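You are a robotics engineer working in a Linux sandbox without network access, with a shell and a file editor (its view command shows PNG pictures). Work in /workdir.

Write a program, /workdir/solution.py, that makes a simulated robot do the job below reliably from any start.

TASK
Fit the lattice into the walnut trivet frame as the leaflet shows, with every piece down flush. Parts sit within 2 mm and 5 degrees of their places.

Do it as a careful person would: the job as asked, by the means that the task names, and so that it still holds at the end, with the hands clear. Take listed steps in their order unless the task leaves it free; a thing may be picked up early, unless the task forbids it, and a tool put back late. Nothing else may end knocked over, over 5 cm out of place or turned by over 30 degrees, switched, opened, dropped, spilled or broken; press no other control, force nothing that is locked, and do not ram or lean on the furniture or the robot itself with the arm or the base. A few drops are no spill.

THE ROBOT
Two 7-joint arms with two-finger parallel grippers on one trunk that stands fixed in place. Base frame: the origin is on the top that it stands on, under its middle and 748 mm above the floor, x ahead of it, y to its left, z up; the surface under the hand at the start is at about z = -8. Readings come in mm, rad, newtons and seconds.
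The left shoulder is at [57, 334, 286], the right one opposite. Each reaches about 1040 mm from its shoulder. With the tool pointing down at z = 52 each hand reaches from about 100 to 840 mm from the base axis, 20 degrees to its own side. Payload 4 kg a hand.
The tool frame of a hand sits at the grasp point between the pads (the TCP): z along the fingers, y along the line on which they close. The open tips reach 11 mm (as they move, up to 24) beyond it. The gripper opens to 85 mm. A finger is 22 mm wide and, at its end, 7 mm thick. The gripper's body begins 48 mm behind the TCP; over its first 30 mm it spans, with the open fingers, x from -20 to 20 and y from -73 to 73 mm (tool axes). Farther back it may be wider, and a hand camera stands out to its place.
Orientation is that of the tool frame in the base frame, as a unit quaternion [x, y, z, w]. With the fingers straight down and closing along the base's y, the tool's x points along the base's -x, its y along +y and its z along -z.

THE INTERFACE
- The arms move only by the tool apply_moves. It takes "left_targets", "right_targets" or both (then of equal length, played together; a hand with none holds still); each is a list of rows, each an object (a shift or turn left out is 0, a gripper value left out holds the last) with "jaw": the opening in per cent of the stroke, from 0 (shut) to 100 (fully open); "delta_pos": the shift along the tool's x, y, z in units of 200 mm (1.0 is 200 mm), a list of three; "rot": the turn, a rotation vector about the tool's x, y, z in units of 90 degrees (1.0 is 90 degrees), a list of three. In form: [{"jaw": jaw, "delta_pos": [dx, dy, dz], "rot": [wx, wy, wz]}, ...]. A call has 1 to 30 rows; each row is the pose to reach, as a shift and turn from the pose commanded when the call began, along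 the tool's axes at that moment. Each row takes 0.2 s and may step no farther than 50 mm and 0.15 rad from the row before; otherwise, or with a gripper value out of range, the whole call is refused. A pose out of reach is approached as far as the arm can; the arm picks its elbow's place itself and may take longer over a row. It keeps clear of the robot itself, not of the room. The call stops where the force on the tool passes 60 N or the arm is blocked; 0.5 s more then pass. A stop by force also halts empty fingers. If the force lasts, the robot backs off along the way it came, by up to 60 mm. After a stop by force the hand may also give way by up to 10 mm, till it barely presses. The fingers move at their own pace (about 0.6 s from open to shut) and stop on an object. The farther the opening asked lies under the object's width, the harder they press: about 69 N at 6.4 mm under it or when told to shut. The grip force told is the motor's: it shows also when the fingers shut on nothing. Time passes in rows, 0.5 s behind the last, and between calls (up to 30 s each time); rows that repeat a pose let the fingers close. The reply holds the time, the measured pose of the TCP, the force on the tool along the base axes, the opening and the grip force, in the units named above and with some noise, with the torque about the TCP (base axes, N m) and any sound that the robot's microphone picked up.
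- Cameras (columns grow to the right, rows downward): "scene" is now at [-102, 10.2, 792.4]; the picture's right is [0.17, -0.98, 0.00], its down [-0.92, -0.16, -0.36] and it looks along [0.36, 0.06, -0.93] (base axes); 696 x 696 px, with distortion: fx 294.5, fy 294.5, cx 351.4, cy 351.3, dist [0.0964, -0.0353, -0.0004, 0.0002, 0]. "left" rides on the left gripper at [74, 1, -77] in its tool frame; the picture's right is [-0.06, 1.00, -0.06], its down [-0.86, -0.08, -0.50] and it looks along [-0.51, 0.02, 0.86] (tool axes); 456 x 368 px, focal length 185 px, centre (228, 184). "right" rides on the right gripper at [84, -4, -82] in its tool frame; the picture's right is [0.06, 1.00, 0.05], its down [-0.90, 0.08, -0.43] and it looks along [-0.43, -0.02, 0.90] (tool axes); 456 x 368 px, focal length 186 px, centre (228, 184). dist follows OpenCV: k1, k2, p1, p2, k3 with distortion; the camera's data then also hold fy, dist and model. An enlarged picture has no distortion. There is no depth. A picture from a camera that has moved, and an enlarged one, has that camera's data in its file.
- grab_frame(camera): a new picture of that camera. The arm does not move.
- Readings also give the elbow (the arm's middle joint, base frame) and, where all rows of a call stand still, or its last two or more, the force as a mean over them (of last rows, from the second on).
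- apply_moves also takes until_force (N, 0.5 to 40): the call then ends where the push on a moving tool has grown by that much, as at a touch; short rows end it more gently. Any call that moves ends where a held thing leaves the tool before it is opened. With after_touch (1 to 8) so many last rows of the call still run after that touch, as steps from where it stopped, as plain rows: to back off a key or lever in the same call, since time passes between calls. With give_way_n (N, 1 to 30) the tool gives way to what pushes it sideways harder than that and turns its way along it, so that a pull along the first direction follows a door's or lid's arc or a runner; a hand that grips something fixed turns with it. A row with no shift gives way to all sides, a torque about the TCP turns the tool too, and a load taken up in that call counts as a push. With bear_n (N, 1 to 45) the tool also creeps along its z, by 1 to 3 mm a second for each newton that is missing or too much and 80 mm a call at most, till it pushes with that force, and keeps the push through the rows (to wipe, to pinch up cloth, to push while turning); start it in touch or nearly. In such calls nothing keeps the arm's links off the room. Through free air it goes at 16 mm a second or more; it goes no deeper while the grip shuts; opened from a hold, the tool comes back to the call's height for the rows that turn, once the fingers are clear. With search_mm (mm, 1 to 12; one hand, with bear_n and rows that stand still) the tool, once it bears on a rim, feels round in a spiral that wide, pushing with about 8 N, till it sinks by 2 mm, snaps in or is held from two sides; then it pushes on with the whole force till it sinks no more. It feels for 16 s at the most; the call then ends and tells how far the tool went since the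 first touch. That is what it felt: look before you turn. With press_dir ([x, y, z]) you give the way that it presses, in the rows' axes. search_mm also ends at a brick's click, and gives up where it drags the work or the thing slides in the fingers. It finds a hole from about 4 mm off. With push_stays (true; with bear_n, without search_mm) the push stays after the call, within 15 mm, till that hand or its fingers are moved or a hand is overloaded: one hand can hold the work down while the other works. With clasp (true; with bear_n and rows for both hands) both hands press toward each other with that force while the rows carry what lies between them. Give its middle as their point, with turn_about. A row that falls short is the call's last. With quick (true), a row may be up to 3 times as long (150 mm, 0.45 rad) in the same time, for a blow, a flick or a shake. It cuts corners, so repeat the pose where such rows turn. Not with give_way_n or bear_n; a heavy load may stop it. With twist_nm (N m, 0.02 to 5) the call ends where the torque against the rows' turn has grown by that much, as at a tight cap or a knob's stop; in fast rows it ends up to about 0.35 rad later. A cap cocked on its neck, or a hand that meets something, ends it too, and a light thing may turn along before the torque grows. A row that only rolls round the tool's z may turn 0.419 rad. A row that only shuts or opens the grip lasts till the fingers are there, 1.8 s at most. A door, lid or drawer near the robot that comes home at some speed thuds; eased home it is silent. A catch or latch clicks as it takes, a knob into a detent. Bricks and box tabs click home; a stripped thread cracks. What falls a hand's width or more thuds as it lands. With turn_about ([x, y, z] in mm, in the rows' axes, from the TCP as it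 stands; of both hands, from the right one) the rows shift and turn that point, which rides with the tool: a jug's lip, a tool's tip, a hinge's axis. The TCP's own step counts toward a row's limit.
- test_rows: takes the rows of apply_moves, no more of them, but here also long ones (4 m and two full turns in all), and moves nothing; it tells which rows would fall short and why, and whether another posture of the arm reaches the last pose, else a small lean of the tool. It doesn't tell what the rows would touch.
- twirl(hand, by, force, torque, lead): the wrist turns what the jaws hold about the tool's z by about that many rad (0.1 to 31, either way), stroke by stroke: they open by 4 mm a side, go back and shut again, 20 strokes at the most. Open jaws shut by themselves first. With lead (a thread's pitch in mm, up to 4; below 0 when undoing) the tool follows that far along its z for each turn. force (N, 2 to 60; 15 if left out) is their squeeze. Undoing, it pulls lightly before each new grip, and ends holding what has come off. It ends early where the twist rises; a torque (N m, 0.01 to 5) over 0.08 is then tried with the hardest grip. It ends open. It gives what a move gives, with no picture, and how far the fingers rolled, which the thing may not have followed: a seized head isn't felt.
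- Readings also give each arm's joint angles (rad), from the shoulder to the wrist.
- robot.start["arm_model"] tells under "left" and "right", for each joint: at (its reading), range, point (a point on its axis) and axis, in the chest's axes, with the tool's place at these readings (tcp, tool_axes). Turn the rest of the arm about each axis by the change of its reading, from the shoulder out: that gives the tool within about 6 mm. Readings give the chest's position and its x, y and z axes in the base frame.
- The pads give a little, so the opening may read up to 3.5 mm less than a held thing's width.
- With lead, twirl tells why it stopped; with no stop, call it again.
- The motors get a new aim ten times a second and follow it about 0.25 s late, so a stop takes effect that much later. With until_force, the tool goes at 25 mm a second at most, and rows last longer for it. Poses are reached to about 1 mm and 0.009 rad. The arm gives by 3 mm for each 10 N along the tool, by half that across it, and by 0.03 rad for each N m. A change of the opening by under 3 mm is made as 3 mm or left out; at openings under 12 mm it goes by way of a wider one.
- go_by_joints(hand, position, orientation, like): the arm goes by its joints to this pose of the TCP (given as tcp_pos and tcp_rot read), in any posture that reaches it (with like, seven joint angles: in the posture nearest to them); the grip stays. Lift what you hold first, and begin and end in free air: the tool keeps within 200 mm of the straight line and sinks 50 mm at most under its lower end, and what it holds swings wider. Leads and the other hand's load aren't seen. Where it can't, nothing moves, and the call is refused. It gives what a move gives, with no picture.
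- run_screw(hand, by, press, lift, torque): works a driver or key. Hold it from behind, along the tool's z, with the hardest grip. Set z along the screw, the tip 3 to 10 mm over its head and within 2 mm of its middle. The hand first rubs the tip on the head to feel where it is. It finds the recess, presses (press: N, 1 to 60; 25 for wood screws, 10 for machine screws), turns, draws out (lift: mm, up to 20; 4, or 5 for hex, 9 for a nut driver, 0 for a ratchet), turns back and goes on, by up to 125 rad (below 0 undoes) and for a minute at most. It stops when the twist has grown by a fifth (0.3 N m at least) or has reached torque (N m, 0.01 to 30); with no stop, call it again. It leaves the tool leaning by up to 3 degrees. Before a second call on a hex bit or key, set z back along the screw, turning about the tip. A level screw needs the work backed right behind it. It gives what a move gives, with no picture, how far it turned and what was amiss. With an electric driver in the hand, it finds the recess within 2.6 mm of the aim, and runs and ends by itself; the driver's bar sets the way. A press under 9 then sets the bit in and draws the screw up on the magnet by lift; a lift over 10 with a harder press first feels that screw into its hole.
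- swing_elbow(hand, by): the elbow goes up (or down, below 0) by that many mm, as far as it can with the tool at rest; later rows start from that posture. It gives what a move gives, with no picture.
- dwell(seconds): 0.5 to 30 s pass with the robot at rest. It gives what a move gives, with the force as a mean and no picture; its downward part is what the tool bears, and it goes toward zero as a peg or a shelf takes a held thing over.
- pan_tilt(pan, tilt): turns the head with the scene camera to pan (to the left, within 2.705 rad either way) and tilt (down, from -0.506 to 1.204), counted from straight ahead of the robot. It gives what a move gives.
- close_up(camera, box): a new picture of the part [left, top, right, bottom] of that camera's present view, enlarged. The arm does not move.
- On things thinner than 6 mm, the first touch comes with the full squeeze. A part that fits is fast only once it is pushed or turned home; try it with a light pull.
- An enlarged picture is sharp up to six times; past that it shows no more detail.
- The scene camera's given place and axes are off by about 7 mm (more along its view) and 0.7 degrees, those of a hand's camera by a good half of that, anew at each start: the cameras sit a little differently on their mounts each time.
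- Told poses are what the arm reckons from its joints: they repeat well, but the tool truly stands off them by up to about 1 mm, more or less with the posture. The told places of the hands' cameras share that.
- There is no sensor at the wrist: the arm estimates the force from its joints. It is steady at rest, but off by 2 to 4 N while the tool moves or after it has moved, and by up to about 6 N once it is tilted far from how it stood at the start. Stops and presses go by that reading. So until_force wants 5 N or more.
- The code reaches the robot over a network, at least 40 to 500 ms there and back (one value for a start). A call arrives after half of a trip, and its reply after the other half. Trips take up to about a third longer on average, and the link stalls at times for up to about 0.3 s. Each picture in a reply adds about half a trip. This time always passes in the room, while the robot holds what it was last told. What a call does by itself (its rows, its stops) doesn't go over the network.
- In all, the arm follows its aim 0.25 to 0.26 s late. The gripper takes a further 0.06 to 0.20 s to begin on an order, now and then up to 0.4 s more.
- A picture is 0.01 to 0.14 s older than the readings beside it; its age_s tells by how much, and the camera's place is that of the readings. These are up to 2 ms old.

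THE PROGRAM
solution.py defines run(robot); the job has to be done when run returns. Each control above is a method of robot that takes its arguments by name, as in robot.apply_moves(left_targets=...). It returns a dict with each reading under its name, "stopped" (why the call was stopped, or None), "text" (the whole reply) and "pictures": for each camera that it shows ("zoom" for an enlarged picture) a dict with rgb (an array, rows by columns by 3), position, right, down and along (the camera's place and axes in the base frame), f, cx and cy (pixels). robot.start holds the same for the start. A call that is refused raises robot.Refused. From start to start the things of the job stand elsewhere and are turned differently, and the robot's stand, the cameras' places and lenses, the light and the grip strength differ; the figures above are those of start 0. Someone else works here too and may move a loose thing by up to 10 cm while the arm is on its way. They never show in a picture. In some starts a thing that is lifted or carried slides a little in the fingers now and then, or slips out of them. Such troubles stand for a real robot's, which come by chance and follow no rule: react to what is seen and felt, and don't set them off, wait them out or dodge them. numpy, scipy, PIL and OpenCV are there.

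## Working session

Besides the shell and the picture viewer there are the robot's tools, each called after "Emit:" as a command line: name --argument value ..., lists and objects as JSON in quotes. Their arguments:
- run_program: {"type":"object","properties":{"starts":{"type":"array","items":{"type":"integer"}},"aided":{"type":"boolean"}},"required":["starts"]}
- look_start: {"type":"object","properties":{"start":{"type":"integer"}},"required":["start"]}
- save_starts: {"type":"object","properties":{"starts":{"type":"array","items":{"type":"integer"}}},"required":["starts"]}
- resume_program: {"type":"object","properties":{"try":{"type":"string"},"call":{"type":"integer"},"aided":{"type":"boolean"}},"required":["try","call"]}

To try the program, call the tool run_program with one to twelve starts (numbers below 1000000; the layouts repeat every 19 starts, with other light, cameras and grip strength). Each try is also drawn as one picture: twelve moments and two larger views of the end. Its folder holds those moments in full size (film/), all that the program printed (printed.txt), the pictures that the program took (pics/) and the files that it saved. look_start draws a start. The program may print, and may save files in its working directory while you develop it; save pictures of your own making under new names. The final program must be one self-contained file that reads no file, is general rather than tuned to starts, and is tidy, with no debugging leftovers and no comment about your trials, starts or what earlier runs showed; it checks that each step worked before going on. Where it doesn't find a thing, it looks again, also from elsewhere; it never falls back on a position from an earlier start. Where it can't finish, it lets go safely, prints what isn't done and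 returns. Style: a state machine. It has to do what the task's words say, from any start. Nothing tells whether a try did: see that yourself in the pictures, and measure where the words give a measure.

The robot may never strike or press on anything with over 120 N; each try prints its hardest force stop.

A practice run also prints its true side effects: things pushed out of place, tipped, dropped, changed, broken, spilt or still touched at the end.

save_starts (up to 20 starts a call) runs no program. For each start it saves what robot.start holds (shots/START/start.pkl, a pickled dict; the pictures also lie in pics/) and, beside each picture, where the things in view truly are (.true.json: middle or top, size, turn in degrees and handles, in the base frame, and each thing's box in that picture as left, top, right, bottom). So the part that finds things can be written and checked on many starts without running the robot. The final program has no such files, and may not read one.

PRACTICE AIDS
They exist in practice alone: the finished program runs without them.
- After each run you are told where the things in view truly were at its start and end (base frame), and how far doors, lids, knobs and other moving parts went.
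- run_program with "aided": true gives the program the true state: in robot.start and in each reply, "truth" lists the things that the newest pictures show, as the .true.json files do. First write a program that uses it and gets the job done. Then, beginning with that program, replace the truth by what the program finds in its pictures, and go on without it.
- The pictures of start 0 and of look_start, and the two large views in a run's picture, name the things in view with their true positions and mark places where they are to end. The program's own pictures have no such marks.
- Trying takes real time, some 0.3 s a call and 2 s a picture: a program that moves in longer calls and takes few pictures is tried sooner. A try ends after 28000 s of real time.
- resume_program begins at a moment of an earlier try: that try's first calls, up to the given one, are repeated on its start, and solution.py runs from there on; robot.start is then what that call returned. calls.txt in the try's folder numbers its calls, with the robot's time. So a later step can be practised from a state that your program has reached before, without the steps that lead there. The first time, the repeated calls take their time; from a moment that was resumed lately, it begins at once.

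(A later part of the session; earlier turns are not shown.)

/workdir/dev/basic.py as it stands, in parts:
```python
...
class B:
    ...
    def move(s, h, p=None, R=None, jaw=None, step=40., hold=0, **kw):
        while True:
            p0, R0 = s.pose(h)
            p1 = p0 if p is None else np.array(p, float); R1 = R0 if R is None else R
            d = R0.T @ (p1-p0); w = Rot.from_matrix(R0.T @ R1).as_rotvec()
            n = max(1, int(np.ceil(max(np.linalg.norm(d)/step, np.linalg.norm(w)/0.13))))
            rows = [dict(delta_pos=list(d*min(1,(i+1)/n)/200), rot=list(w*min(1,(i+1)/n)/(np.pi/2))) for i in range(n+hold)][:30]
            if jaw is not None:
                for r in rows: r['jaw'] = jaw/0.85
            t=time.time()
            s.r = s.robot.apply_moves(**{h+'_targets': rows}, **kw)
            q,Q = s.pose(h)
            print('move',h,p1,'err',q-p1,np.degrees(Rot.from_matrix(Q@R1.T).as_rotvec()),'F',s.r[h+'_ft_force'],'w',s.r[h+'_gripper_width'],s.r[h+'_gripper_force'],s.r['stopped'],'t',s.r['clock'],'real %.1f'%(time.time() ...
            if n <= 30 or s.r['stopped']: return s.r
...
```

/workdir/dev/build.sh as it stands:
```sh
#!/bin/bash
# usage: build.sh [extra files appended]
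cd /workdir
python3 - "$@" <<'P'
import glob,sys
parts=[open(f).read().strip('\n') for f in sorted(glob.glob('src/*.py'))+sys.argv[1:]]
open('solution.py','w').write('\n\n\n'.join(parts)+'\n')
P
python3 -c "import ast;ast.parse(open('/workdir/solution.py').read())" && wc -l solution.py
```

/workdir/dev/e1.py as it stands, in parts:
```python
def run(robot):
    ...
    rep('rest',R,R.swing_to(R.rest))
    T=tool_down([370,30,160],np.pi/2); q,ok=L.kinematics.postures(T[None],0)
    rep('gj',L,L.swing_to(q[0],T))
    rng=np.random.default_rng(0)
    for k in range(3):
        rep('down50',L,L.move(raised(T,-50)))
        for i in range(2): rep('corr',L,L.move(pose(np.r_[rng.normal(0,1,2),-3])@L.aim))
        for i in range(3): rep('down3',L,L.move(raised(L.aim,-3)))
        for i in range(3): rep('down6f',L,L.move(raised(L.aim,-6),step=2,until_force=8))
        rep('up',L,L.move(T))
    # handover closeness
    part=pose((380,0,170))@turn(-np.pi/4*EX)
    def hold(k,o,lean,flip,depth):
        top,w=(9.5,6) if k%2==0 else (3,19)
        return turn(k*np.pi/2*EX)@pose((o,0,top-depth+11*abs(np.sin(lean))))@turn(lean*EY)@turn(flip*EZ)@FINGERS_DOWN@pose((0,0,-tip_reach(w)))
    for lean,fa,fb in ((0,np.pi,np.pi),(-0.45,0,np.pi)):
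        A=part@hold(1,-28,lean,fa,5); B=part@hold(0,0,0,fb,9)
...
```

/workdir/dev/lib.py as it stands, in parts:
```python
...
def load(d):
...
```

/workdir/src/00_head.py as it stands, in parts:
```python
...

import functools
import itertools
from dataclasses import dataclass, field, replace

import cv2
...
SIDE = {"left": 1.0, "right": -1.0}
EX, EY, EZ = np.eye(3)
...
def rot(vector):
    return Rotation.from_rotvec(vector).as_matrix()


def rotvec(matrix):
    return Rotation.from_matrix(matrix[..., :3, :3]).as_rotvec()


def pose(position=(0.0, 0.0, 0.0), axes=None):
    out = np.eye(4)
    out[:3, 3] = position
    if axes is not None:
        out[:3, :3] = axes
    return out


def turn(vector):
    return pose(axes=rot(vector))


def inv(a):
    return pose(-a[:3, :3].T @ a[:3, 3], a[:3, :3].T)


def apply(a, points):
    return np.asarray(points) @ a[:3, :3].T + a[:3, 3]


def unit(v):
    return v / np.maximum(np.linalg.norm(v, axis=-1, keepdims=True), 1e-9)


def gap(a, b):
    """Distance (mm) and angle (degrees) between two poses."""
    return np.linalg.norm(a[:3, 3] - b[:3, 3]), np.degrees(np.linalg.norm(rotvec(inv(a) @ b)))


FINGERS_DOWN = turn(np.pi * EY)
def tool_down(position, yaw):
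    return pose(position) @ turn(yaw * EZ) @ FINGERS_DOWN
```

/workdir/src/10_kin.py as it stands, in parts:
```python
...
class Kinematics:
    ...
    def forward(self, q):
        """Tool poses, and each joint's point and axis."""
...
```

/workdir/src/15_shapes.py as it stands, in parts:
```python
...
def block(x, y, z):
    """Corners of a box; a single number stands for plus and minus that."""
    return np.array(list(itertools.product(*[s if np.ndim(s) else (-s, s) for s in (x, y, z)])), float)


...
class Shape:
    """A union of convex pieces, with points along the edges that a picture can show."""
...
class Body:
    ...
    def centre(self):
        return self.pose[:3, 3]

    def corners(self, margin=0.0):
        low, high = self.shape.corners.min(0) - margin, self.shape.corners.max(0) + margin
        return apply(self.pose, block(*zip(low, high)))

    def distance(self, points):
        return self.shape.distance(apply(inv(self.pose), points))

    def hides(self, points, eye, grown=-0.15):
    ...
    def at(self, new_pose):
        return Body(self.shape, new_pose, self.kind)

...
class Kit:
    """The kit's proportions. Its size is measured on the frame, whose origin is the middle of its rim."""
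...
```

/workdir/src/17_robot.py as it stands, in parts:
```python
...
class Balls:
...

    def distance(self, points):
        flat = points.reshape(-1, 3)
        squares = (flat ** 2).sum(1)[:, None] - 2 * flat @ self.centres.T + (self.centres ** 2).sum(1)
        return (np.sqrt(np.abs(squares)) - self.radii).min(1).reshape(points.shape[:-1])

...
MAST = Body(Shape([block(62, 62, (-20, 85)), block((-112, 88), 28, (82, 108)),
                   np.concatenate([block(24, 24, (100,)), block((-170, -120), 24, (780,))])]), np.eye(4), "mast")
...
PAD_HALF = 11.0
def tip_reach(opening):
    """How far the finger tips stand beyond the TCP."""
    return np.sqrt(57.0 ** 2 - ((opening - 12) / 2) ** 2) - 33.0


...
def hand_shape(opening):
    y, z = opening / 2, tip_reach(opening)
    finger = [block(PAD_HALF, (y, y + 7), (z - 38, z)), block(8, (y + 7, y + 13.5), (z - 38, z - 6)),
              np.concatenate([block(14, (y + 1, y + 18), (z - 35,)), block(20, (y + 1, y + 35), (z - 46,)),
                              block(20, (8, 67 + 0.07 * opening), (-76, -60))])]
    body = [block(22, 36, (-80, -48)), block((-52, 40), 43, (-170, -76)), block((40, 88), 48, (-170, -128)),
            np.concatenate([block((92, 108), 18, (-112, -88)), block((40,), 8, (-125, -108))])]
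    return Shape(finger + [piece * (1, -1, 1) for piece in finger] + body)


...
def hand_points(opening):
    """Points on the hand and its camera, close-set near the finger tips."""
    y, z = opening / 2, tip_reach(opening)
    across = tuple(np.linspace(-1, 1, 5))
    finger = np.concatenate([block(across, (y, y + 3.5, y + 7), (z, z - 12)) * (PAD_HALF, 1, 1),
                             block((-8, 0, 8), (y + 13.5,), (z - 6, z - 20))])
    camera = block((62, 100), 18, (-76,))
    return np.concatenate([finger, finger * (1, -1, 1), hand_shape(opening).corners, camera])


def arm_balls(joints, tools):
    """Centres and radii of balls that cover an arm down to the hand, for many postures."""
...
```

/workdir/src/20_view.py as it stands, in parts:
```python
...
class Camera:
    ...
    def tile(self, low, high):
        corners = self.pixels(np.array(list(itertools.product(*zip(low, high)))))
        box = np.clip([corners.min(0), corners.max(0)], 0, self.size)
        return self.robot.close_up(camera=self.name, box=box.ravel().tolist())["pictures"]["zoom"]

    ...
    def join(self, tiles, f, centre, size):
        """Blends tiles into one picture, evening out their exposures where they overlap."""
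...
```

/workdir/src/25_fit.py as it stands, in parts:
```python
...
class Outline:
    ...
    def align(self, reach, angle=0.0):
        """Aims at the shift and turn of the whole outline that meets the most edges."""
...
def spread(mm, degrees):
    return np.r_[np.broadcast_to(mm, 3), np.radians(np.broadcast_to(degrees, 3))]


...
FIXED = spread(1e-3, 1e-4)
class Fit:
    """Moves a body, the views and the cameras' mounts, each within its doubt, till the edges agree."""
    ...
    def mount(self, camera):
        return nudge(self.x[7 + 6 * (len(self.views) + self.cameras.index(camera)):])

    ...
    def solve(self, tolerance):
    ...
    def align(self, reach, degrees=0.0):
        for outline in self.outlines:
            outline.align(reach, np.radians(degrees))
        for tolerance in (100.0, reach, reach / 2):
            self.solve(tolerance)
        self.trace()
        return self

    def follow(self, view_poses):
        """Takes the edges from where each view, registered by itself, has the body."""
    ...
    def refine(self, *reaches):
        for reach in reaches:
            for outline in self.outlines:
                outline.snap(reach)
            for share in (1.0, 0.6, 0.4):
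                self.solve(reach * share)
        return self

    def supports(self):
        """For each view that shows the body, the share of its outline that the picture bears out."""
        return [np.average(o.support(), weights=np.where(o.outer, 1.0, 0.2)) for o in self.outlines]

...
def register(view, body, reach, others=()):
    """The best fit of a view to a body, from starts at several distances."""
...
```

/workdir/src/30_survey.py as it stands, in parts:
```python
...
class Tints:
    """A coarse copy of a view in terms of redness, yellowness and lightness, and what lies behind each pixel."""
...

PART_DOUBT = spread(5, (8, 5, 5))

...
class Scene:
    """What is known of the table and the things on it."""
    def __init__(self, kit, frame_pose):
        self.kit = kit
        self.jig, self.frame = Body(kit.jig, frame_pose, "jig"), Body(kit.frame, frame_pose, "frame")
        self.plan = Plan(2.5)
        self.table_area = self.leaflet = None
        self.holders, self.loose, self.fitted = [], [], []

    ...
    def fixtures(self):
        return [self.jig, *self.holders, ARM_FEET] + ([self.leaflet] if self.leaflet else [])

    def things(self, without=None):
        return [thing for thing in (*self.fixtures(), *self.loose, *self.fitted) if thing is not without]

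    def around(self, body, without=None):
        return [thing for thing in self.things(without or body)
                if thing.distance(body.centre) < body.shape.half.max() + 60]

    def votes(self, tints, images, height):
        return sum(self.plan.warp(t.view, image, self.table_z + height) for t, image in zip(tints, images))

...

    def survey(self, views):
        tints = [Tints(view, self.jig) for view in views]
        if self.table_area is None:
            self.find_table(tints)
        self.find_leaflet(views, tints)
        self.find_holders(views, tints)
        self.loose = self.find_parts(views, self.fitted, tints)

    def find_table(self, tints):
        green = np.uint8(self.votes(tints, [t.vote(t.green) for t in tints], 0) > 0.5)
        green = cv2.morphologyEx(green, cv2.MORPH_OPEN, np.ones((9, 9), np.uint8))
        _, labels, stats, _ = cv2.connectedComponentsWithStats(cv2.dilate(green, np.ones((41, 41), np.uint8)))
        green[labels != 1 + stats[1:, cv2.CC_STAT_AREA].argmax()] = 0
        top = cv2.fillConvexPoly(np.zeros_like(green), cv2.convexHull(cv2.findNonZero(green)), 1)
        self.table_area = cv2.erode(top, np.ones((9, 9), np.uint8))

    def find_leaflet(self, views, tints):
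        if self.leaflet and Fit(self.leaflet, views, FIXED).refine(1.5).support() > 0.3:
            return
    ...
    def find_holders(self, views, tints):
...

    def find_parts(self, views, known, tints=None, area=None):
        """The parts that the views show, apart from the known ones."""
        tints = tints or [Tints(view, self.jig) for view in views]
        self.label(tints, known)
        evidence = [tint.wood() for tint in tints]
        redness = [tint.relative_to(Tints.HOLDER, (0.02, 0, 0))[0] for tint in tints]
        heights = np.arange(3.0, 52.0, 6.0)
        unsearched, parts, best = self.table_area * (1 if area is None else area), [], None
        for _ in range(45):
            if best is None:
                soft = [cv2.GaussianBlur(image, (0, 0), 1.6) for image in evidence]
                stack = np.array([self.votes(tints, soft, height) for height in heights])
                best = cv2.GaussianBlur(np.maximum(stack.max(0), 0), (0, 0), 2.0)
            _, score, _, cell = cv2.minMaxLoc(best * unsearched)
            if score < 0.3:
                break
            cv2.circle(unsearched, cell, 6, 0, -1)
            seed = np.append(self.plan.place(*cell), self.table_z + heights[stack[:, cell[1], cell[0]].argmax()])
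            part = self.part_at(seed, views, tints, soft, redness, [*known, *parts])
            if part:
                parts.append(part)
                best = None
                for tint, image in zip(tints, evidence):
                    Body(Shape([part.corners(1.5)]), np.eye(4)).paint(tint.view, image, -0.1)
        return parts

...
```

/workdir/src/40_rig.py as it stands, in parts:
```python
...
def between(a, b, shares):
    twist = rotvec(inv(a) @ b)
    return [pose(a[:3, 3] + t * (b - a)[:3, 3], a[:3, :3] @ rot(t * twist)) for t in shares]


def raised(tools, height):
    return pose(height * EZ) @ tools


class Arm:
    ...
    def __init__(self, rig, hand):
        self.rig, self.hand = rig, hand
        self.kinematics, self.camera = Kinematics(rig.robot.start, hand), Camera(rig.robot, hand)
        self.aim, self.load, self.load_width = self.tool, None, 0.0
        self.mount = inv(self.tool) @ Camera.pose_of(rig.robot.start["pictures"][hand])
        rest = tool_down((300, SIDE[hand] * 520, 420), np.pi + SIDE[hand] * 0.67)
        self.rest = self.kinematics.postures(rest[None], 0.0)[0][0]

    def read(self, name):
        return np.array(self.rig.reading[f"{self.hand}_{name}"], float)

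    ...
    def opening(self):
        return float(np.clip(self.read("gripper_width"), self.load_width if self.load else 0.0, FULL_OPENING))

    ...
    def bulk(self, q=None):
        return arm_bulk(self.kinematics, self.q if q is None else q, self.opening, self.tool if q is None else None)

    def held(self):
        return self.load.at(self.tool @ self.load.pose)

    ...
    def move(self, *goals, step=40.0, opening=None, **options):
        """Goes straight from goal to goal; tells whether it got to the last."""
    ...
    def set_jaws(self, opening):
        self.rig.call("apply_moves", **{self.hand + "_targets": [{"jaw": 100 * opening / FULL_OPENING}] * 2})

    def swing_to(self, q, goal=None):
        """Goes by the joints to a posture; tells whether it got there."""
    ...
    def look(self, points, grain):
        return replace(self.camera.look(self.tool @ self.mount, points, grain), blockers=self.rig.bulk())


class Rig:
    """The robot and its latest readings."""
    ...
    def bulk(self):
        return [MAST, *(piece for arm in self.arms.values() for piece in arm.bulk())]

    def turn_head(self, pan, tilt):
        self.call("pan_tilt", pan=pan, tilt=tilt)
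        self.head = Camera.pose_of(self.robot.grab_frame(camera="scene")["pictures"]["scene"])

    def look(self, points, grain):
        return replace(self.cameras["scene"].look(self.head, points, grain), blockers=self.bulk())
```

View /workdir/pics/m.png

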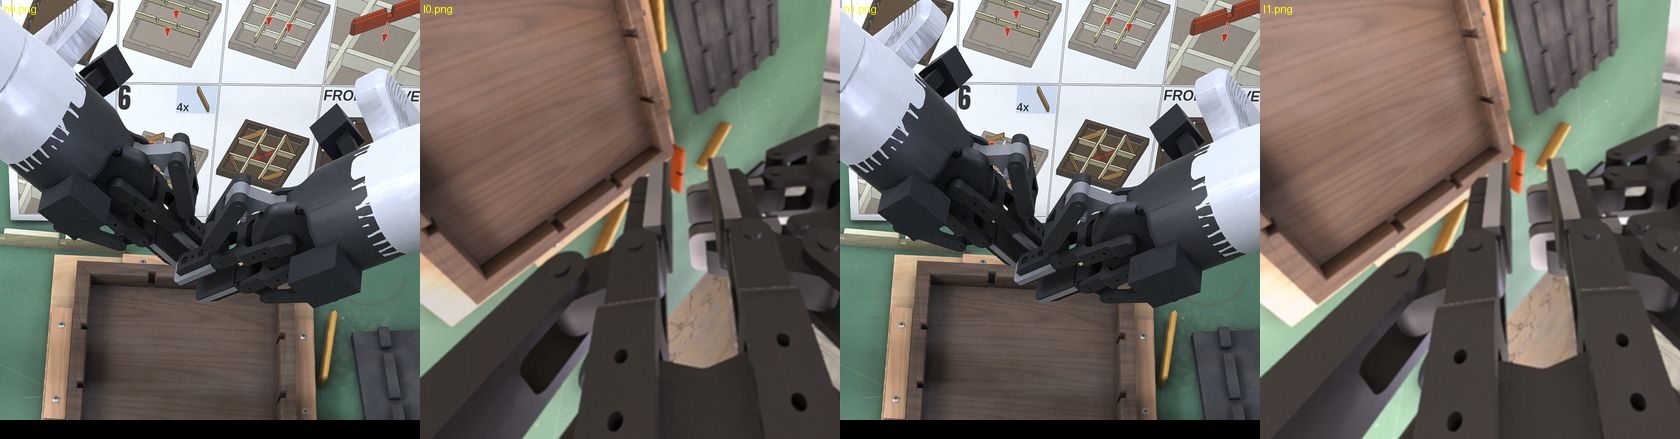

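```bash
cd /workdir && python3 - <<'E'
s=open('src/17_robot.py').read()
s=s.replace('''    return Shape(finger + [piece * (1, -1, 1) for piece in finger] + body)''','''    return Shape(finger + [piece * (1, -1, 1) for piece in finger] + body, 22.0)''')
s=s.replace('''    camera = block((62, 100), 18, (-76,))
    return np.concatenate([finger, finger * (1, -1, 1), hand_shape(opening).corners, camera])''','''    camera, flanks = block((62, 100), 18, (-76,)), block((-52, -6, 40), (-43, 0, 43), (-145, -120, -98))
    shape = hand_shape(opening)
    return np.concatenate([finger, finger * (1, -1, 1), shape.corners, shape.points, camera, flanks])''')
s=s.replace('''    def distance(self, points):
        flat = points.reshape(-1, 3)
        squares''','''    def corners(self, margin=0.0):
        reach = self.radii[:, None] + margin
        return block(*zip((self.centres - reach).min(0), (self.centres + reach).max(0)))

    def distance(self, points):
        flat = points.reshape(-1, 3)
        squares''')
open('src/17_robot.py','w').write(s)
s=open('src/40_rig.py').read()
s=s.replace("np.pi + SIDE[hand] * 0.67)","-SIDE[hand] * np.pi / 2)")
open('src/40_rig.py','w').write(s)
s=open('src/00_head.py').read()
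s=s.replace('''import functools
import itertools
from dataclasses import dataclass, field, replace
''','''import collections
import enum
import functools
import heapq
import itertools
from dataclasses import dataclass, field, replace
''')
open('src/00_head.py','w').write(s)
E
cat > src/50_plan.py <<'E'
# ---------------------------------------------------------------- planning

HOVER = 62.0
RELEASE_OPENING = 13
HANDOVER_COST = 4.0


@dataclass(eq=False)
class Seat:
    """A part's place, in the frame's axes."""
    name: str
    kind: str
    pose: np.ndarray

    def poses(self, frame_pose):
        rolls = (0.0, np.pi) if self.kind == "cherry" else (0.0,)
        return [frame_pose @ self.pose @ turn(yaw * EZ) @ turn(roll * EX) for yaw in (0.0, np.pi) for roll in rolls]


def leaflet_steps(kit):
    """The seats in the leaflet's order."""
    def seat(name, kind, x, y, degrees, notch_down=False):
        place = np.array([x * Kit.PITCH, y * Kit.PITCH, -Kit.HEIGHT / 2]) * kit.scale
        return Seat(name, kind, pose(place) @ turn(np.radians(degrees) * EZ) @ turn(notch_down * np.pi * EX))

    rows, columns = (("far", 1), ("near", -1)), (("left", -1), ("right", 1))
    return [*(seat(f"{row} lower strip", "strip", 0, y / 2, 0) for row, y in rows),
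            *(seat(f"{column} upper strip", "strip", x / 2, 0, 90, True) for column, x in columns),
            seat("lower red brace", "red", 0, 0, 45), seat("upper red brace", "red", 0, 0, -45, True),
            *(seat(f"{row} {column} corner brace", "cherry", x, y, -45 * x * y) for row, y in rows for column, x in columns)]


@dataclass(eq=False)
class Hold:
    """A way to hold a part: the tool's pose and the way out in the part's axes, and the width between the pads."""
    tool: np.ndarray
    outward: np.ndarray
    width: float
    cost: float = 0.0

    def backed_off(self, distance):
        return pose(distance * self.outward) @ self.tool

    @property
    def offset(self):
        return apply(self.tool, tip_reach(self.width) * EZ)[0]

    def giving_cost(self):
        """Low where it leaves the part's middle free for the other hand."""
        away = np.degrees(np.arcsin(-self.tool[0, 2])) * np.sign(self.offset)
        return 0.07 * max(30 - abs(self.offset), 0) + 0.04 * max(min(45 - abs(self.offset), 15) - away, 0)


@functools.lru_cache(maxsize=None)
def holds_from(shape, face):
    """Holds from one of a part's four long faces; even faces are the narrow ones."""
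    length, thick, height = shape.half
    top, width = (thick, 2 * height) if face % 2 else (height, 2 * thick)
    depths = ((2 * thick - 0.7, 0.0), (3.8, 1.5)) if face % 2 else ((10.0, 0.0), (7.5, 0.5), (5.5, 1.5))
    offsets = [x for x in (0, 7, 14, 22, 46, 60) if x < length - 12] + [length - 9]
    side, holds = turn(face * np.pi / 2 * EX), []
    for x, lean, flip, (depth, cost) in itertools.product(sorted({*offsets, *np.negative(offsets)}),
                                                          np.radians(range(-45, 46, 15)), (0.0, np.pi), depths):
        if abs(x - PAD_HALF * np.sign(lean) * -np.cos(lean)) < length + 2:
            tips = pose((x, 0, top - depth + PAD_HALF * abs(np.sin(lean)))) @ turn(lean * EY) @ turn(flip * EZ)
            holds.append(Hold(side @ tips @ FINGERS_DOWN @ pose(-tip_reach(width) * EZ), side[:3, 2], width,
                              cost + 1.2 * abs(lean) + 1.5 * lean ** 2 + 0.004 * abs(x)))
    return holds


@dataclass(eq=False)
class Approach:
    """An arm's way to a hold on a part at some pose, with its posture a little way off."""
    cost: float
    arm: Arm = None
    hold: Hold = None
    target: np.ndarray = None
    q: np.ndarray = None
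    opening: int = RELEASE_OPENING
    part: Body = None

    def __lt__(self, other):
        return self.cost < other.cost

    def __bool__(self):
        return bool(np.isfinite(self.cost))


NO_WAY = Approach(np.inf)


class Planner:
    """Finds holds, postures and routes that keep clear of what is known."""

    FAR = 25.0

    def __init__(self, rig, scene):
        self.rig, self.scene = rig, scene

    def obstacles(self, arm, other_q=None, without=None):
        other = arm.other
        return [*self.scene.things(without), MAST, *other.bulk(other_q), *([other.held()] if other.load else [])]

    def distances(self, points, obstacles, reach):
        flat = points.reshape(-1, 3)
        found, low, high = np.full(len(flat), reach), flat.min(0), flat.max(0)
        for obstacle in obstacles:
            box = obstacle.corners(reach)
            if (box.min(0) < high).all() and (box.max(0) > low).all():
                near = np.flatnonzero(((flat > box.min(0)) & (flat < box.max(0))).all(1))
                spare = 6.0 * (obstacle is self.scene.leaflet)
                found[near] = np.minimum(found[near], obstacle.distance(flat[near]) - spare)
        return np.minimum(found, self.scene.elbow_room(flat)).reshape(points.shape[:-1])

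    def hand_room(self, tools, opening, obstacles, load=None):
        """The least clearance of the hand and its load at each pose; bulkier pieces count as a little larger."""
        points = hand_points(round(opening))
        spare = np.interp(tip_reach(opening) - points[:, 2], (22, 55), (0, 5))
        if load:
            carried = np.concatenate([load.corners(), apply(load.pose, load.shape.points[::3])])
            points, spare = np.concatenate([points, carried]), np.pad(spare, (0, len(carried)))
        world = points @ tools[:, :3, :3].transpose(0, 2, 1) + tools[:, None, :3, 3]
        above = world[..., 2] - self.scene.table_z + np.where(spare > 0, 0, 6)
        return (np.minimum(self.distances(world, obstacles, self.FAR), above) - spare).min(1)

    def arm_room(self, arm, q, obstacles):
        tools, joints, _ = arm.kinematics.forward(q)
        centres, radii = arm_balls(joints, tools)
        room = np.minimum(self.distances(centres, obstacles, 100.0), centres[..., 2] - self.scene.table_z) - radii
        return np.minimum(room[:, 8:].min(1), (arm.column.distance(centres[:, 19:]) - radii[19:]).min(1))

    def reach(self, arm, tools, offs, obstacles):
        """What it costs the arm to get from the poses offs to the tool poses, and its postures at offs."""
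        costs, postures = np.full(len(tools), np.inf), np.zeros((len(tools), 7))
        for roll in (0.0, 0.9, -0.9):
            rest = np.flatnonzero(costs > 0.8)
            if not len(rest):
                break
            q, there = arm.kinematics.postures(tools[rest], roll)
            q_off, near = arm.kinematics.solve(offs[rest], q)
            room = np.minimum(self.arm_room(arm, q, obstacles), self.arm_room(arm, q_off, obstacles))
            slack = np.minimum(arm.kinematics.slack(q), arm.kinematics.slack(q_off))
            cost = 0.5 * abs(roll) + 5 * np.maximum(0.25 - slack, 0) + 0.05 * np.maximum(20 - room, 0)
            cost += 0.06 * np.abs(q_off - arm.q).max(1) + 3 * np.maximum(0.3 - np.abs(q[:, 5]), 0)
            better = there & near & (room > 0) & (slack > 0.04) & (np.abs(q - q_off).max(1) < 0.7) & (cost < costs[rest])
            costs[rest[better]], postures[rest[better]] = cost[better], q_off[better]
        return costs, postures

    def seatings(self, arm, holds, seat):
        """For each hold, the best way for the arm to bring the part to its seat."""
        best, obstacles = [NO_WAY] * len(holds), [*self.scene.fixtures(), MAST, *arm.other.bulk(arm.other.rest)]
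        for target in seat.poses(self.scene.frame.pose):
            tools = raised(target @ np.array([hold.tool for hold in holds]), 14.0)
            upright = np.flatnonzero((tools[:, 2, 2] < -0.55) & (np.abs(tools[:, 2, 1]) < 0.3))
            if len(upright):
                costs, postures = self.reach(arm, tools[upright], raised(tools[upright], HOVER - 14), obstacles)
                costs[self.hand_room(tools[upright], RELEASE_OPENING, [*obstacles[1:], arm.column]) < 2] = np.inf
                for i, cost, q in zip(upright, costs, postures):
                    share = abs(holds[i].offset) / self.scene.kit.parts[seat.kind].half[0]
                    best[i] = min(best[i], Approach(cost + share + 3 * share ** 2, arm, holds[i], target, q))
        return best

    def onward_costs(self, arm, holds, seat):
        """For each hold, what it costs to get the part from there to its seat, if need be through the other hand."""
        shape = self.scene.kit.parts[seat.kind]
        plain = [hold for face in (0, 2) for hold in holds_from(shape, face) if hold.cost < 1.2 and abs(hold.offset) < 1]
        relay = min(way.cost + hold.cost for way, hold in zip(self.seatings(arm.other, plain, seat), plain))
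        relay = HANDOVER_COST + min(relay, HANDOVER_COST)
        return np.array([min(way.cost, relay + hold.giving_cost()) for way, hold in zip(self.seatings(arm, holds, seat), holds)])

    def pickup(self, arm, part, seat, shunned):
        """The best way for the arm to pick the part up. Pads that close on its faces also roll it a little."""
        best = NO_WAY
        obstacles = self.obstacles(arm, arm.other.rest, part)
        for roll, face in itertools.product(np.radians((0, 14, -14, 28, -28)), range(4)):
            target, extra = part.pose @ turn(roll * EX), 9 * abs(roll)
            holds = holds_from(part.shape, face)
            if extra > best.cost or (roll and face % 2) or (target[:3, :3] @ holds[0].outward)[2] < 0.6:
                continue
            tools = target @ np.array([hold.tool for hold in holds])
            lift = pose(HOVER * target[:3, :3] @ holds[0].outward)
            costs, postures = self.reach(arm, tools, lift @ tools, obstacles)
            costs += extra + np.array([hold.cost for hold in holds]) + self.onward_costs(arm, holds, seat)
            for hand, tool in shunned:
                alike = (np.linalg.norm((tools - tool)[:, :3, 3], axis=1) < 12) & (tools[:, :3, 0] @ tool[:3, 0] > 0.9)
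                costs += (hand == arm.hand) * (0.5 + 2.5 * alike)
            for i in np.argsort(costs):
                if costs[i] >= best.cost:
                    break
                way = np.array(between(tools[i], lift @ tools[i], (0, 0.15, 0.5, 1)))
                for play, cost in ((14, 0.0), (7, 0.6)):
                    opening = max(round(holds[i].width + play + 12 * abs(roll)), RELEASE_OPENING)
                    room = self.hand_room(way, opening, [*obstacles, arm.column]).min()
                    if room > 0.4:
                        cost += costs[i] + 0.35 * max(4 - room, 0)
                        best = min(best, Approach(cost, arm, holds[i], target, postures[i], opening, part))
        return best

    def passable(self, arm, a, b, obstacles):
        q = np.linspace(a, b, 3 + int(np.abs((b - a) * (1, 1, 1, 1, 0.6, 0.6, 0.3)).max() / 0.03))
        tools = arm.kinematics.forward(q)[0]
        path = tools[:, :3, 3]
        astray = np.linalg.norm(path - np.linspace(path[0], path[-1], len(q)), axis=1).max()
        if astray > 180 or path[:, 2].min() < path[[0, -1], 2].min() - 40:
            return False
        rooms = self.arm_room(arm, q, obstacles), self.hand_room(tools, arm.opening, [*obstacles, arm.column], arm.load)
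        return all(room.min() >= min(12.0, room[0] - 1, room[-1] - 1) for room in rooms)

    def route(self, arm, goal, barred):
        """Postures to go through on the way to the goal posture; None if there is no clear way."""
        kinematics, obstacles = arm.kinematics, self.obstacles(arm)
        seeds = np.repeat(np.linspace(arm.q, goal, 3), 3, axis=0)
        tools = kinematics.forward(seeds)[0]
        tools[:, 2, 3] += np.tile((0, 70, 200), 3)
        high, found = kinematics.solve(tools, seeds)
        ahead = np.array([tool_down((x, SIDE[arm.hand] * y, z), np.pi) for x, y, z in ((380, 300, 330), (300, 60, 200))])
        neutral = [np.append(q[:6], spin) for q in kinematics.postures(ahead, 0.0)[0] for spin in (arm.q[6], goal[6])]
        nodes, queue, seen = [arm.q, goal, *high[found], *neutral], [(0.0, (0,))], set()
        while queue:
            cost, chain = heapq.heappop(queue)
            leg = [nodes[i] for i in chain[-2:]]
            if chain[-1] in seen or (len(leg) == 2 and (any(np.abs(np.subtract(leg, bar)).max() < 0.08 for bar in barred)
                                                        or not self.passable(arm, *leg, obstacles))):
                continue
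            if chain[-1] == 1:
                return [nodes[i] for i in chain[1:]]
            seen.add(chain[-1])
            for i, node in enumerate(nodes):
                heapq.heappush(queue, (cost + 0.4 + np.abs(node - leg[-1]).max(), (*chain, i)))
        return None

    def handover(self, giver, grip, seat, shunned):
        """The giver's and the taker's ways to a place where the part can change hands."""
        taker, shape = giver.other, giver.load.shape
        holds = [hold for face in range(4) for hold in holds_from(shape, face)]
        costs = self.onward_costs(taker, holds, seat) + [hold.cost + 0.5 * abs(hold.outward @ grip.outward) for hold in holds]
        width, tries = round(grip.width), 0
        leaving = np.concatenate([apply(grip.backed_off(d), hand_points(width + 10)) for d in (0, 10, 25, 45)])
        staying = Body(hand_shape(width), grip.tool)
        for hold in (holds[i] for i in np.argsort(costs) if holds[i] not in shunned):
            if abs(hold.offset - grip.offset) < 25:
                continue
            opening = round(hold.width + 12)
            coming = np.concatenate([apply(hold.backed_off(d), hand_points(opening)) for d in (0, 10, 25, 45)])
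            if min(staying.distance(coming).min(), Body(hand_shape(opening), hold.tool).distance(leaving).min()) < 3.5:
                continue
            if (ways := self.meeting(giver, grip, hold, opening)) or (tries := tries + 1) > 12:
                return ways
        return None

    def meeting(self, giver, grip, hold, opening):
        random, count = np.random.default_rng(0), 1200
        across = unit(grip.tool[:3, 2] - hold.tool[:3, 2] + 0.01 * (hold.offset - grip.offset) * EX)
        level = Rotation.align_vectors([-SIDE[giver.hand] * EY], [across])[0]
        turns = Rotation.from_euler("yxz", random.uniform(-1, 1, (4 * count, 3)) * (np.pi, 0.3, 0.8)) * level
        sag = np.maximum(turns.apply(grip.tool[:3, 2])[:, 2], turns.apply(hold.tool[:3, 2])[:, 2])
        chosen = np.argsort(sag)[:count]
        targets = np.tile(np.eye(4), (count, 1, 1))
        targets[:, :3, :3] = turns[chosen].as_matrix()
        targets[:, :3, 3] = random.uniform((200, -260, 85), (600, 260, 260), (count, 3)) + self.scene.table_z * EZ
        over_work = np.linalg.norm(targets[:, :2, 3] - self.scene.frame.centre[:2], axis=1) < 150
        costs = sag[chosen] + 0.008 * targets[:, 2, 3] + 0.5 * over_work
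        obstacles, sides, postures = [*self.scene.things(), MAST], ((giver, grip, 0.0), (giver.other, hold, HOVER)), []
        for arm, way, first in sides:
            cost, q = self.reach(arm, targets @ way.backed_off(HOVER - first), targets @ way.backed_off(first), obstacles)
            costs += cost
            postures.append(q)
        for i in np.argsort(costs)[:min(60, np.isfinite(costs).sum())]:
            part = giver.load.at(targets[i])
            hands = np.array([targets[i] @ way.backed_off(d) for way in (grip, hold) for d in (0, HOVER)])
            columns = [arm.column for arm in self.rig.arms.values()]
            if min(self.hand_room(hands, 30, obstacles + columns).min(), part.corners()[:, 2].min() - self.scene.table_z - 50,
                   self.distances(part.corners(), obstacles, self.FAR).min()) > 15 \
                    and self.arm_room(giver, postures[0][i], giver.other.bulk(postures[1][i]))[0] > 25:
                return [Approach(costs[i], arm, way, targets[i], q[i], opening) for (arm, way, _), q in zip(sides, postures)]
        return None
E
python3 - <<'E'
s=open('/workdir/src/50_plan.py').read()
s=s.replace("abs(x - PAD_HALF * np.sign(lean) * -np.cos(lean))","abs(x + PAD_HALF * np.sign(lean) * np.cos(lean))")
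open('/workdir/src/50_plan.py','w').write(s)
E
```

```text
(no output)
```

```bash
cd /workdir && python3 - <<'E'
s=open('src/50_plan.py').read()
s=s.replace("np.cos(lean)) < length + 2:","np.cos(lean)) < length - 3:")
s=s.replace('''        away = np.degrees(np.arcsin(-self.tool[0, 2])) * np.sign(self.offset)
        return 0.07 * max(30 - abs(self.offset), 0) + 0.04 * max(min(45 - abs(self.offset), 15) - away, 0)''','''        inward = max(self.tool[0, 2] * np.sign(self.offset), 0)
        return np.interp(abs(self.offset), (0, 28, 45), (2.5, 0.3, 0)) + 4 * inward''')
s=s.replace("[length - 9]","[length - 11]").replace("if x < length - 12]","if x < length - 14]")
open('src/50_plan.py','w').write(s)
s=open('src/40_rig.py').read()
s=s.replace('''        self.rest = self.kinematics.postures(rest[None], 0.0)[0][0]
''','''        self.rest = self.kinematics.postures(rest[None], 0.0)[0][0]
        balls = self.bulk()[0]
        self.column = Balls(balls.centres[:7], balls.radii[:7])
''')
open('src/40_rig.py','w').write(s)
s=open('src/30_survey.py').read()
s=s.replace('''    def votes(self, tints, images, height):''','''    def elbow_room(self, points):
        """How far the points are from where the room's walls may begin."""
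        low, high = self.table_span
        return np.minimum(high[0] + 20 - points[:, 0], np.minimum(high[1] - points[:, 1], points[:, 1] - low[1]) + 120)

    def votes(self, tints, images, height):''')
s=s.replace("self.table_area = self.leaflet = None","self.table_area = self.table_span = self.leaflet = None")
s=s.replace('''        self.table_area = cv2.erode(top, np.ones((9, 9), np.uint8))
''','''        self.table_area = cv2.erode(top, np.ones((9, 9), np.uint8))
        column, row, columns, rows = cv2.boundingRect(top)
        self.table_span = self.plan.place(column, row), self.plan.place(column + columns, row + rows)
''')
s=s.replace('''    def survey(self, views):
        tints = [Tints(view, self.jig) for view in views]
        if self.table_area is None:
            self.find_table(tints)
        self.find_leaflet(views, tints)
        self.find_holders(views, tints)
        self.loose = self.find_parts(views, self.fitted, tints)
''','''    def find_fixtures(self, views):
        tints = [Tints(view, self.jig) for view in views]
        if self.table_area is None:
            self.find_table(tints)
        self.find_leaflet(views, tints)
        self.find_holders(views, tints)
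''')
s=s.replace('''    def find_parts(self, views, known, tints=None, area=None):''','''    def find_parts(self, views, known):''')
s=s.replace("tints = tints or [Tints","tints = [Tints")
s=s.replace("self.table_area * (1 if area is None else area)","self.table_area.copy()")
s=s.replace('''PART_DOUBT = spread''','''def end_support(fit):
    """How well the pictures bear out a part, with its ends and notches counting as much as its long edges."""
    if not fit.outlines:
        return 0.0
    support, across, outer = (np.concatenate(column) for column in zip(
        *((outline.support(), np.abs(outline.tangents[:, 0]) < 0.9, outline.outer) for outline in fit.outlines)))
    weights = np.where(outer, 1.0, 0.3)
    return float(np.mean([support[group] @ weights[group] / (weights[group].sum() + 0.5) for group in (across, ~across)]))


PART_DOUBT = spread''')
open('src/30_survey.py','w').write(s)
E
cat > src/60_job.py <<'E'
# ---------------------------------------------------------------- the job

class Setback(Exception):
    """A step that didn't work."""


State = enum.Enum("State", "FIND_FRAME CALIBRATE SURVEY CHOOSE PICK INSPECT HAND_OVER INSERT PRESS FINISH DONE")

TABLE_TOP = block((-90, 350, 790), (-750, 0, 750), (0,))


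class Job:
    """The state machine. Each state is the method of its name, which returns the next state."""

    def __init__(self, robot):
        self.rig = Rig(robot)
        self.scene = self.planner = self.arm = self.way = self.grip = None
        self.seats, self.shunned = [], []

    def run(self):
        state = State.FIND_FRAME
        while state is not State.DONE:
            state = getattr(self, state.name.lower())()

    # ------------------------------------------------------------ shared steps

    @property
    def seat(self):
        return self.seats[len(self.scene.fitted)]

    def travel(self, arm, q):
        barred = []
        while len(barred) < 4 and (route := self.planner.route(arm, q, barred)):
            for via in route:
                start = arm.q
                if not arm.swing_to(via):
                    barred.append((start, via))
                    break
            else:
                return
        raise Setback(f"the {arm.hand} arm has no clear way")

    def park(self, *arms):
        for arm in arms:
            if np.abs(arm.q - arm.rest).max() > 0.3 or gap(arm.tool, arm.kinematics.forward(arm.rest)[0][0])[0] > 10:
                self.travel(arm, arm.rest)

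    def overview(self, points, grain):
        return [eye.look(points, grain) for eye in (self.rig, *self.rig.arms.values())]

    def set_scene(self, frame_pose, scale, views):
        self.scene = Scene(Kit(scale), frame_pose)
        self.scene.find_fixtures(views)
        self.planner, self.seats = Planner(self.rig, self.scene), leaflet_steps(self.scene.kit)

    def measure_load(self, views, view_doubt):
        """Finds how the part lies in the fingers, in which it may have slid and turned."""
        arm, part = self.arm, self.arm.held()
        squeezed = np.abs(arm.load.pose[1, :3]) > 0.7
        doubt = spread(np.where(squeezed, 0.7, 4), np.where(squeezed, 6, 1.0))
        tips = arm.tool @ pose((tip_reach(arm.opening) - 4) * EZ)
        slides = sorted(itertools.product((0, 4, -4, 9, -9), (0, 4), (0, 1, -1, 2.5, -2.5)), key=np.linalg.norm)
        fits = []
        for x, z, pitch in slides:
            start = tips @ pose((x, 0, z), rot(pitch * 4 / part.shape.half[0] * EY)) @ inv(tips) @ part.pose
            fit = Fit(part.at(start), views, doubt, view_doubt=view_doubt).refine(3, 2, 1.2, 0.8, 0.5)
            fits.append((end_support(fit), fit))
            if fits[-1][0] > 0.7:
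                break
        support, fit = max(fits, key=lambda item: item[0])
        self.note("load", fit, support, len(fits), inv(part.pose) @ fit.body.pose)
        if support < 0.4:
            raise Setback("the part isn't seen in the fingers")
        arm.load = part.at(inv(arm.tool) @ fit.body.pose)
        self.grip = replace(self.grip, tool=inv(arm.load.pose))

    def close_on(self, arm, part, hold):
        arm.set_jaws(0)
        if not max(hold.width - 4.5, 1.2) < arm.read("gripper_width") < hold.width + 2.5:
            raise Setback("the fingers didn't close on the part")
        arm.load, arm.load_width = part.at(inv(arm.tool) @ part.pose), hold.width
        self.arm, self.grip = arm, hold

    # ------------------------------------------------------------ states

    def find_frame(self):
        self.rig.turn_head(0.0, 1.1)
        for arm in self.rig.arms.values():
            arm.move(raised(arm.aim, max(380 - arm.aim[2, 3], 0)))
            arm.swing_to(arm.rest)
        view = self.rig.look(TABLE_TOP, 0.9)
        frame_pose, scale = find_frame(view)
        fit = fit_jig(frame_pose, scale, [view])
        self.set_scene(fit.body.pose, scale * fit.scale, fit.views)
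        return State.CALIBRATE

    def calibrate(self):
        """Views of the frame from several sides tell its size and place, and how the cameras sit on their mounts."""
        jig, views = self.scene.jig, []
        for arm in self.rig.arms.values():
            out = jig.centre - arm.kinematics.points[0]
            for yaw, tilt in ((1.3, 0.5), (1.3, -0.4), (-1.3, 0.0)):
                facing = tool_down(jig.centre, np.arctan2(out[1], out[0]) + np.pi + SIDE[arm.hand] * yaw)
                tools = np.array([facing @ turn(share * tilt * EY) @ pose((-30, 0, -distance))
                                  for distance in (150, 200, 260) for share in (1, 0.5)])
                obstacles = self.planner.obstacles(arm)
                costs, postures = self.planner.reach(arm, tools, tools, obstacles)
                usable = np.isfinite(costs) & (self.planner.hand_room(tools, arm.opening, obstacles) > 18)
                if usable.any():
                    self.travel(arm, postures[usable.argmax()])
                    views.append(arm.look(jig.corners(15), 0.4))
            self.park(arm)
        views = self.overview(TABLE_TOP, 0.65) + views
        frame_pose, scale = jig.pose, self.scene.kit.scale
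        for count in (3, len(views)):
            fit = fit_jig(frame_pose, scale, views[:count])
            frame_pose, scale = fit.body.pose, scale * fit.scale
        self.note("cal", fit, np.array(fit.supports()), scale, frame_pose)
        for name, camera in self.rig.cameras.items():
            camera.correction = camera.correction @ fit.mount(name)
        self.set_scene(frame_pose, scale, fit.views[:3])
        self.scene.loose = self.scene.find_parts(fit.views[:3], [])
        return State.CHOOSE

    def survey(self):
        self.park(*self.rig.arms.values())
        scene = self.scene
        fit = Fit(scene.jig, self.overview(TABLE_TOP, 0.65), FIXED, scene.fitted, spread(0.7, 0.08)).refine(2, 1, 0.7)
        scene.find_fixtures(fit.views)
        scene.loose = scene.find_parts(fit.views, scene.fitted)
        return State.CHOOSE

    def choose(self):
        if len(self.scene.fitted) == len(self.seats):
            return State.FINISH
        ways = [self.planner.pickup(arm, part, self.seat, self.shunned) for arm in self.rig.arms.values()
                for part in self.scene.loose if part.kind == self.seat.kind]
        self.way = min(ways, key=lambda way: way.cost + 0.4 * (way.arm is not self.arm), default=NO_WAY)
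        return State.PICK if self.way else State.FINISH

    def pick(self):
        way, scene = self.way, self.scene
        arm, hold, part = way.arm, way.hold, way.part
        self.park(arm.other)
        arm.set_jaws(way.opening)
        self.travel(arm, way.q)
        doubt = np.r_[np.interp(np.abs(part.pose[2, :3]), (0, 1), (3, 0.7)), np.interp(np.abs(part.pose[2, :3]), (0, 1), (0.01, 0.04))]
        fit = Fit(part, [arm.look(part.corners(15), 0.3)], doubt, scene.around(part), FIXED).align(4, 2).refine(2, 1, 0.6)
        self.note("pre", fit, end_support(fit), inv(part.pose) @ fit.body.pose)
        if end_support(fit) < 0.45:
            return State.SURVEY
        target = fit.body.pose @ inv(part.pose) @ way.target
        growth = tip_reach(hold.width) - tip_reach(way.opening)
        if not arm.move(target @ hold.backed_off(28), step=20):
            raise Setback("blocked")
        if hold.width > 2 * scene.kit.thick and hold.cost < 1.4:
            arm.move(target @ hold.backed_off(4), until_force=8)
            arm.move(target @ hold.backed_off(-3), step=1.2, until_force=6)
            self.note("touch", None, inv(target @ hold.tool) @ arm.tool)
            arm.move(pose(target[:3, :3] @ hold.outward * (0.7 + growth)) @ arm.tool)
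        else:
            arm.move(target @ hold.tool, until_force=8)
        self.note("at", None, inv(target @ hold.tool) @ arm.tool)
        self.close_on(arm, part.at(target), hold)
        scene.loose.remove(part)
        arm.move(raised(arm.aim, HOVER), step=15)
        return State.INSPECT

    def inspect(self):
        arm = self.arm
        points = arm.held().corners(15)
        self.measure_load([arm.look(points, 0.25), self.rig.look(points, 0.5), arm.other.look(points, 0.5)],
                          [FIXED, spread(1, 0.08), spread(1, 0.08)])
        self.way = self.planner.seatings(arm, [self.grip], self.seat)[0]
        return State.INSERT if self.way else State.HAND_OVER

    def hand_over(self):
        giver, taker = self.arm, self.arm.other
        give, take = self.planner.handover(giver, self.grip, self.seat, [])
        self.note("meet", None, give.target, take.hold.tool, self.grip.tool)
        self.travel(giver, give.q)
        taker.set_jaws(take.opening)
        self.travel(taker, take.q)
        points = giver.held().corners(15)
        self.measure_load([giver.look(points, 0.25), taker.look(points, 0.25), self.rig.look(points, 0.5)],
                          [spread(1, 0.08), FIXED, spread(1, 0.08)])
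        part, grip = giver.held(), self.grip
        if not (taker.move(part.pose @ take.hold.backed_off(35), step=20) and taker.move(part.pose @ take.hold.tool, until_force=8)):
            raise Setback("the hands met")
        self.close_on(taker, part, take.hold)
        giver.load = None
        giver.set_jaws(grip.width + 10)
        giver.move(part.pose @ grip.backed_off(HOVER), step=15)
        self.park(giver)
        return State.INSPECT

    def insert(self):
        arm, scene, kit = self.arm, self.scene, self.scene.kit
        self.travel(arm, self.way.q)
        arm.move(raised(self.way.target @ self.grip.tool, kit.height + 14), step=20)
        points = np.concatenate([scene.frame.corners(8), arm.held().corners(10)])
        views = [arm.look(points, 0.25), self.rig.look(points, 0.5), arm.other.look(points, 0.6)]
        fit = Fit(scene.frame, views, spread((3, 3, 1.5), (0.3, 0.3, 1)), [arm.held(), *scene.fitted],
                  [FIXED, spread(1.5, 0.1), spread(1.5, 0.1)]).align(3).refine(1.5, 1, 0.6)
        self.note("frame", fit, np.array(fit.supports()), inv(scene.frame.pose) @ fit.body.pose)
        self.measure_load(fit.views, [FIXED, spread(0.2, 0.01), spread(0.2, 0.01)])
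        target = min(self.seat.poses(fit.body.pose), key=lambda option: gap(option, self.way.target)[1])
        tool = target @ self.grip.tool
        lifts = np.arange(0.0, 16.0)
        rooms = self.planner.hand_room(np.array([raised(tool, lift) for lift in lifts]), RELEASE_OPENING, [fit.body, *scene.fitted])
        lift = lifts[rooms < 1.2].max(initial=-0.5) + 1
        arm.move(raised(tool, kit.height + 3), step=10)
        for force in (8, 20):
            there = arm.move(raised(tool, lift), step=2, until_force=force)
            self.note("down", None, there, lift, inv(tool) @ arm.tool)
            if there:
                break
        arm.load = None
        arm.set_jaws(RELEASE_OPENING)
        arm.move(raised(arm.aim, 30), step=12)
        self.way = replace(self.way, target=target)
        return State.PRESS

    def press(self):
        arm, scene, kit, target = self.arm, self.scene, self.scene.kit, self.way.target
        arm.set_jaws(0)
        along = target[:3, 0] * np.sign(-target[:3, 0] @ arm.tool[:3, 0])
        for x in ((-62, 62) if self.seat.kind == "strip" else (0,)):
            tool = tool_down(target[:3, 3] + x * along + (kit.height / 2 + tip_reach(0)) * EZ, np.arctan2(along[1], along[0]))
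            arm.move(raised(tool, 16))
            arm.move(raised(tool, -5), step=2, until_force=15)
            self.note("press", None, inv(tool) @ arm.tool)
            arm.move(raised(tool, 16))
        arm.move(raised(arm.aim, 40))
        part = Body(kit.parts[self.seat.kind], target, self.seat.kind)
        fit = Fit(part, [arm.look(scene.frame.corners(8), 0.3)], PART_DOUBT, [scene.frame, *scene.fitted]).refine(2, 1)
        self.note("seated", fit, fit.support(), inv(target) @ fit.body.pose)
        scene.fitted.append(part)
        return State.CHOOSE

    def finish(self):
        self.park(*self.rig.arms.values())
        return State.DONE


def run(robot):
    Job(robot).run()
E
cat >> src/25_fit.py <<'E'


def fit_jig(frame_pose, scale, views):
    """Fits the frame in its jig, its size and the cameras' mounts to the views."""
    jig = Body(Kit(scale).jig, frame_pose)
    fit = Fit(jig, views, spread((15, 15, 6), (0.01, 0.01, 5)), (), spread(0.5, 0.06), spread(5, 0.6), 0.05)
    return fit.follow([register(view, jig, 18)[1] for view in views]).refine(1.5, 1.0, 0.7)
E
cat > dev/trace.py <<'E'
import pickle, time, traceback
np.set_printoptions(precision=2, suppress=True, linewidth=200)
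_out = open('o.txt', 'w'); _n = itertools.count()
def _P(*a): print(*a, file=_out, flush=True)
def _fmt(a):
    if isinstance(a, np.ndarray) and a.shape == (4, 4):
        return '<%s|%s>' % (' '.join('%.1f' % x for x in a[:3, 3]), ' '.join('%.1f' % x for x in np.degrees(rotvec(a))))
    return '%.2f' % a if isinstance(a, float) else str(a)
def _overlay(fit):
    ims = []
    for v in fit.views:
        k = min(2.0, 700 / max(v.rgb.shape[:2])); im = cv2.resize(v.rgb, None, fx=k, fy=k, interpolation=cv2.INTER_AREA if k < 1 else cv2.INTER_CUBIC)
        for o in fit.outlines:
            if o.view is v:
                for p, s in zip(o.pixels, o.support()):
                    cv2.circle(im, tuple(np.int32(((p + .5) * k - .5) * 16).tolist()), 14, (0, 255, 255) if s > .4 else (255, 0, 255), -1, cv2.LINE_AA, 4)
        ims.append(im)
    h = max(i.shape[0] for i in ims)
    return np.hstack([np.pad(i, ((0, h - i.shape[0]), (0, 4), (0, 0))) for i in ims])
def _pack(v):
    return dict(camera=v.camera, told=v.told, pose=v.pose, f=v.f, centre=v.centre, jpg=cv2.imencode('.jpg', v.rgb, [cv2.IMWRITE_JPEG_QUALITY, 96, cv2.IMWRITE_JPEG_SAMPLING_FACTOR, cv2.IMWRITE_JPEG_SAMPLING_FACTOR_444])[1])
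def _state(job):
    sc = job.scene
    return dict(reading={k: v for k, v in job.rig.reading.items() if k not in ('pictures', 'text')}, scale=sc.kit.scale, frame=sc.frame.pose, span=sc.table_span,
                leaflet=(2 * sc.leaflet.shape.half[0], sc.leaflet.pose), holders=[(sc.kit.holders.index(h.shape), h.pose) for h in sc.holders],
                loose=[(p.kind, p.pose) for p in sc.loose], fitted=[(p.kind, p.pose) for p in sc.fitted],
                loads={h: a.load and (a.load.kind, a.load.pose, a.load_width) for h, a in job.rig.arms.items()})
def _note(job, tag, fit, *a):
    n = next(_n); arm = job.way.arm if job.way and tag in ('pre', 'at', 'touch') else job.arm
    _P('  %03d' % n, tag, *map(_fmt, a), *(('F', arm.read('ft_force').round(), 'w', arm.read('gripper_width')) if arm else ()))
    if fit is not None:
        cv2.imwrite('n%03d_%s.jpg' % (n, tag), _overlay(fit)[..., ::-1])
        pickle.dump(dict(views=[dict(_pack(v), origin=o) for v, o in zip(fit.views, fit.origins)], kind=fit.body.kind, start=fit.start.pose, end=fit.body.pose, **_state(job)), open('n%03d_%s.pkl' % (n, tag), 'wb'))
Job.note = _note
def _wrap(name):
    f = getattr(Job, name)
    def g(job):
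        t = time.process_time(); _P(name.upper(), 't=%.0f' % job.rig.reading['clock'])
        try:
            r = f(job)
        except Exception as e:
            _P('  !!', repr(e), '' if isinstance(e, Setback) else traceback.format_exc()); raise
        if name in ('survey', 'calibrate', 'search'):
            _P('  parts', ' '.join('%s%s' % (p.kind[0], p.centre.round().astype(int)) for p in job.scene.loose))
            pickle.dump(_state(job), open('n%03d_scene.pkl' % next(_n), 'wb'))
        if name == 'choose' and r is State.PICK:
            w = job.way; _P('  ->', job.seat.name, w.arm.hand, w.part.centre.round(), 'cost %.1f off %.0f lean %.0f w %.0f open %d' % (w.cost, w.hold.offset, np.degrees(np.arcsin(-w.hold.tool[0, 2])), w.hold.width, w.opening))
        if time.process_time() - t > 6: _P('  cpu %.0f' % (time.process_time() - t))
        return r
    setattr(Job, name, g)
for _s in State:
    if _s is not State.DONE: _wrap(_s.name.lower())
_call = Rig.call
def _call2(rig, control, **k):
    try:
        r = _call(rig, control, **k)
    except Exception as e:
        _P('    refused', control, str(e)[:200]); raise
    extra = [l for l in rig.reading['text'].split('\n') if not l.startswith(('left', 'right', 'clock', 'chest', 'head'))]
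    if (r or extra) and not ('until_force' in k and r and 'grown' in r and len(extra) < 2): _P('    ', control, str(r)[:150], str(extra)[:250])
    return r
Rig.call = _call2
_run = run
def run(robot):
    pickle.dump(robot.start, open('start.pkl', 'wb'))
    _run(robot)
E
dev/build.sh dev/trace.py
```

```text
1708 solution.py
```

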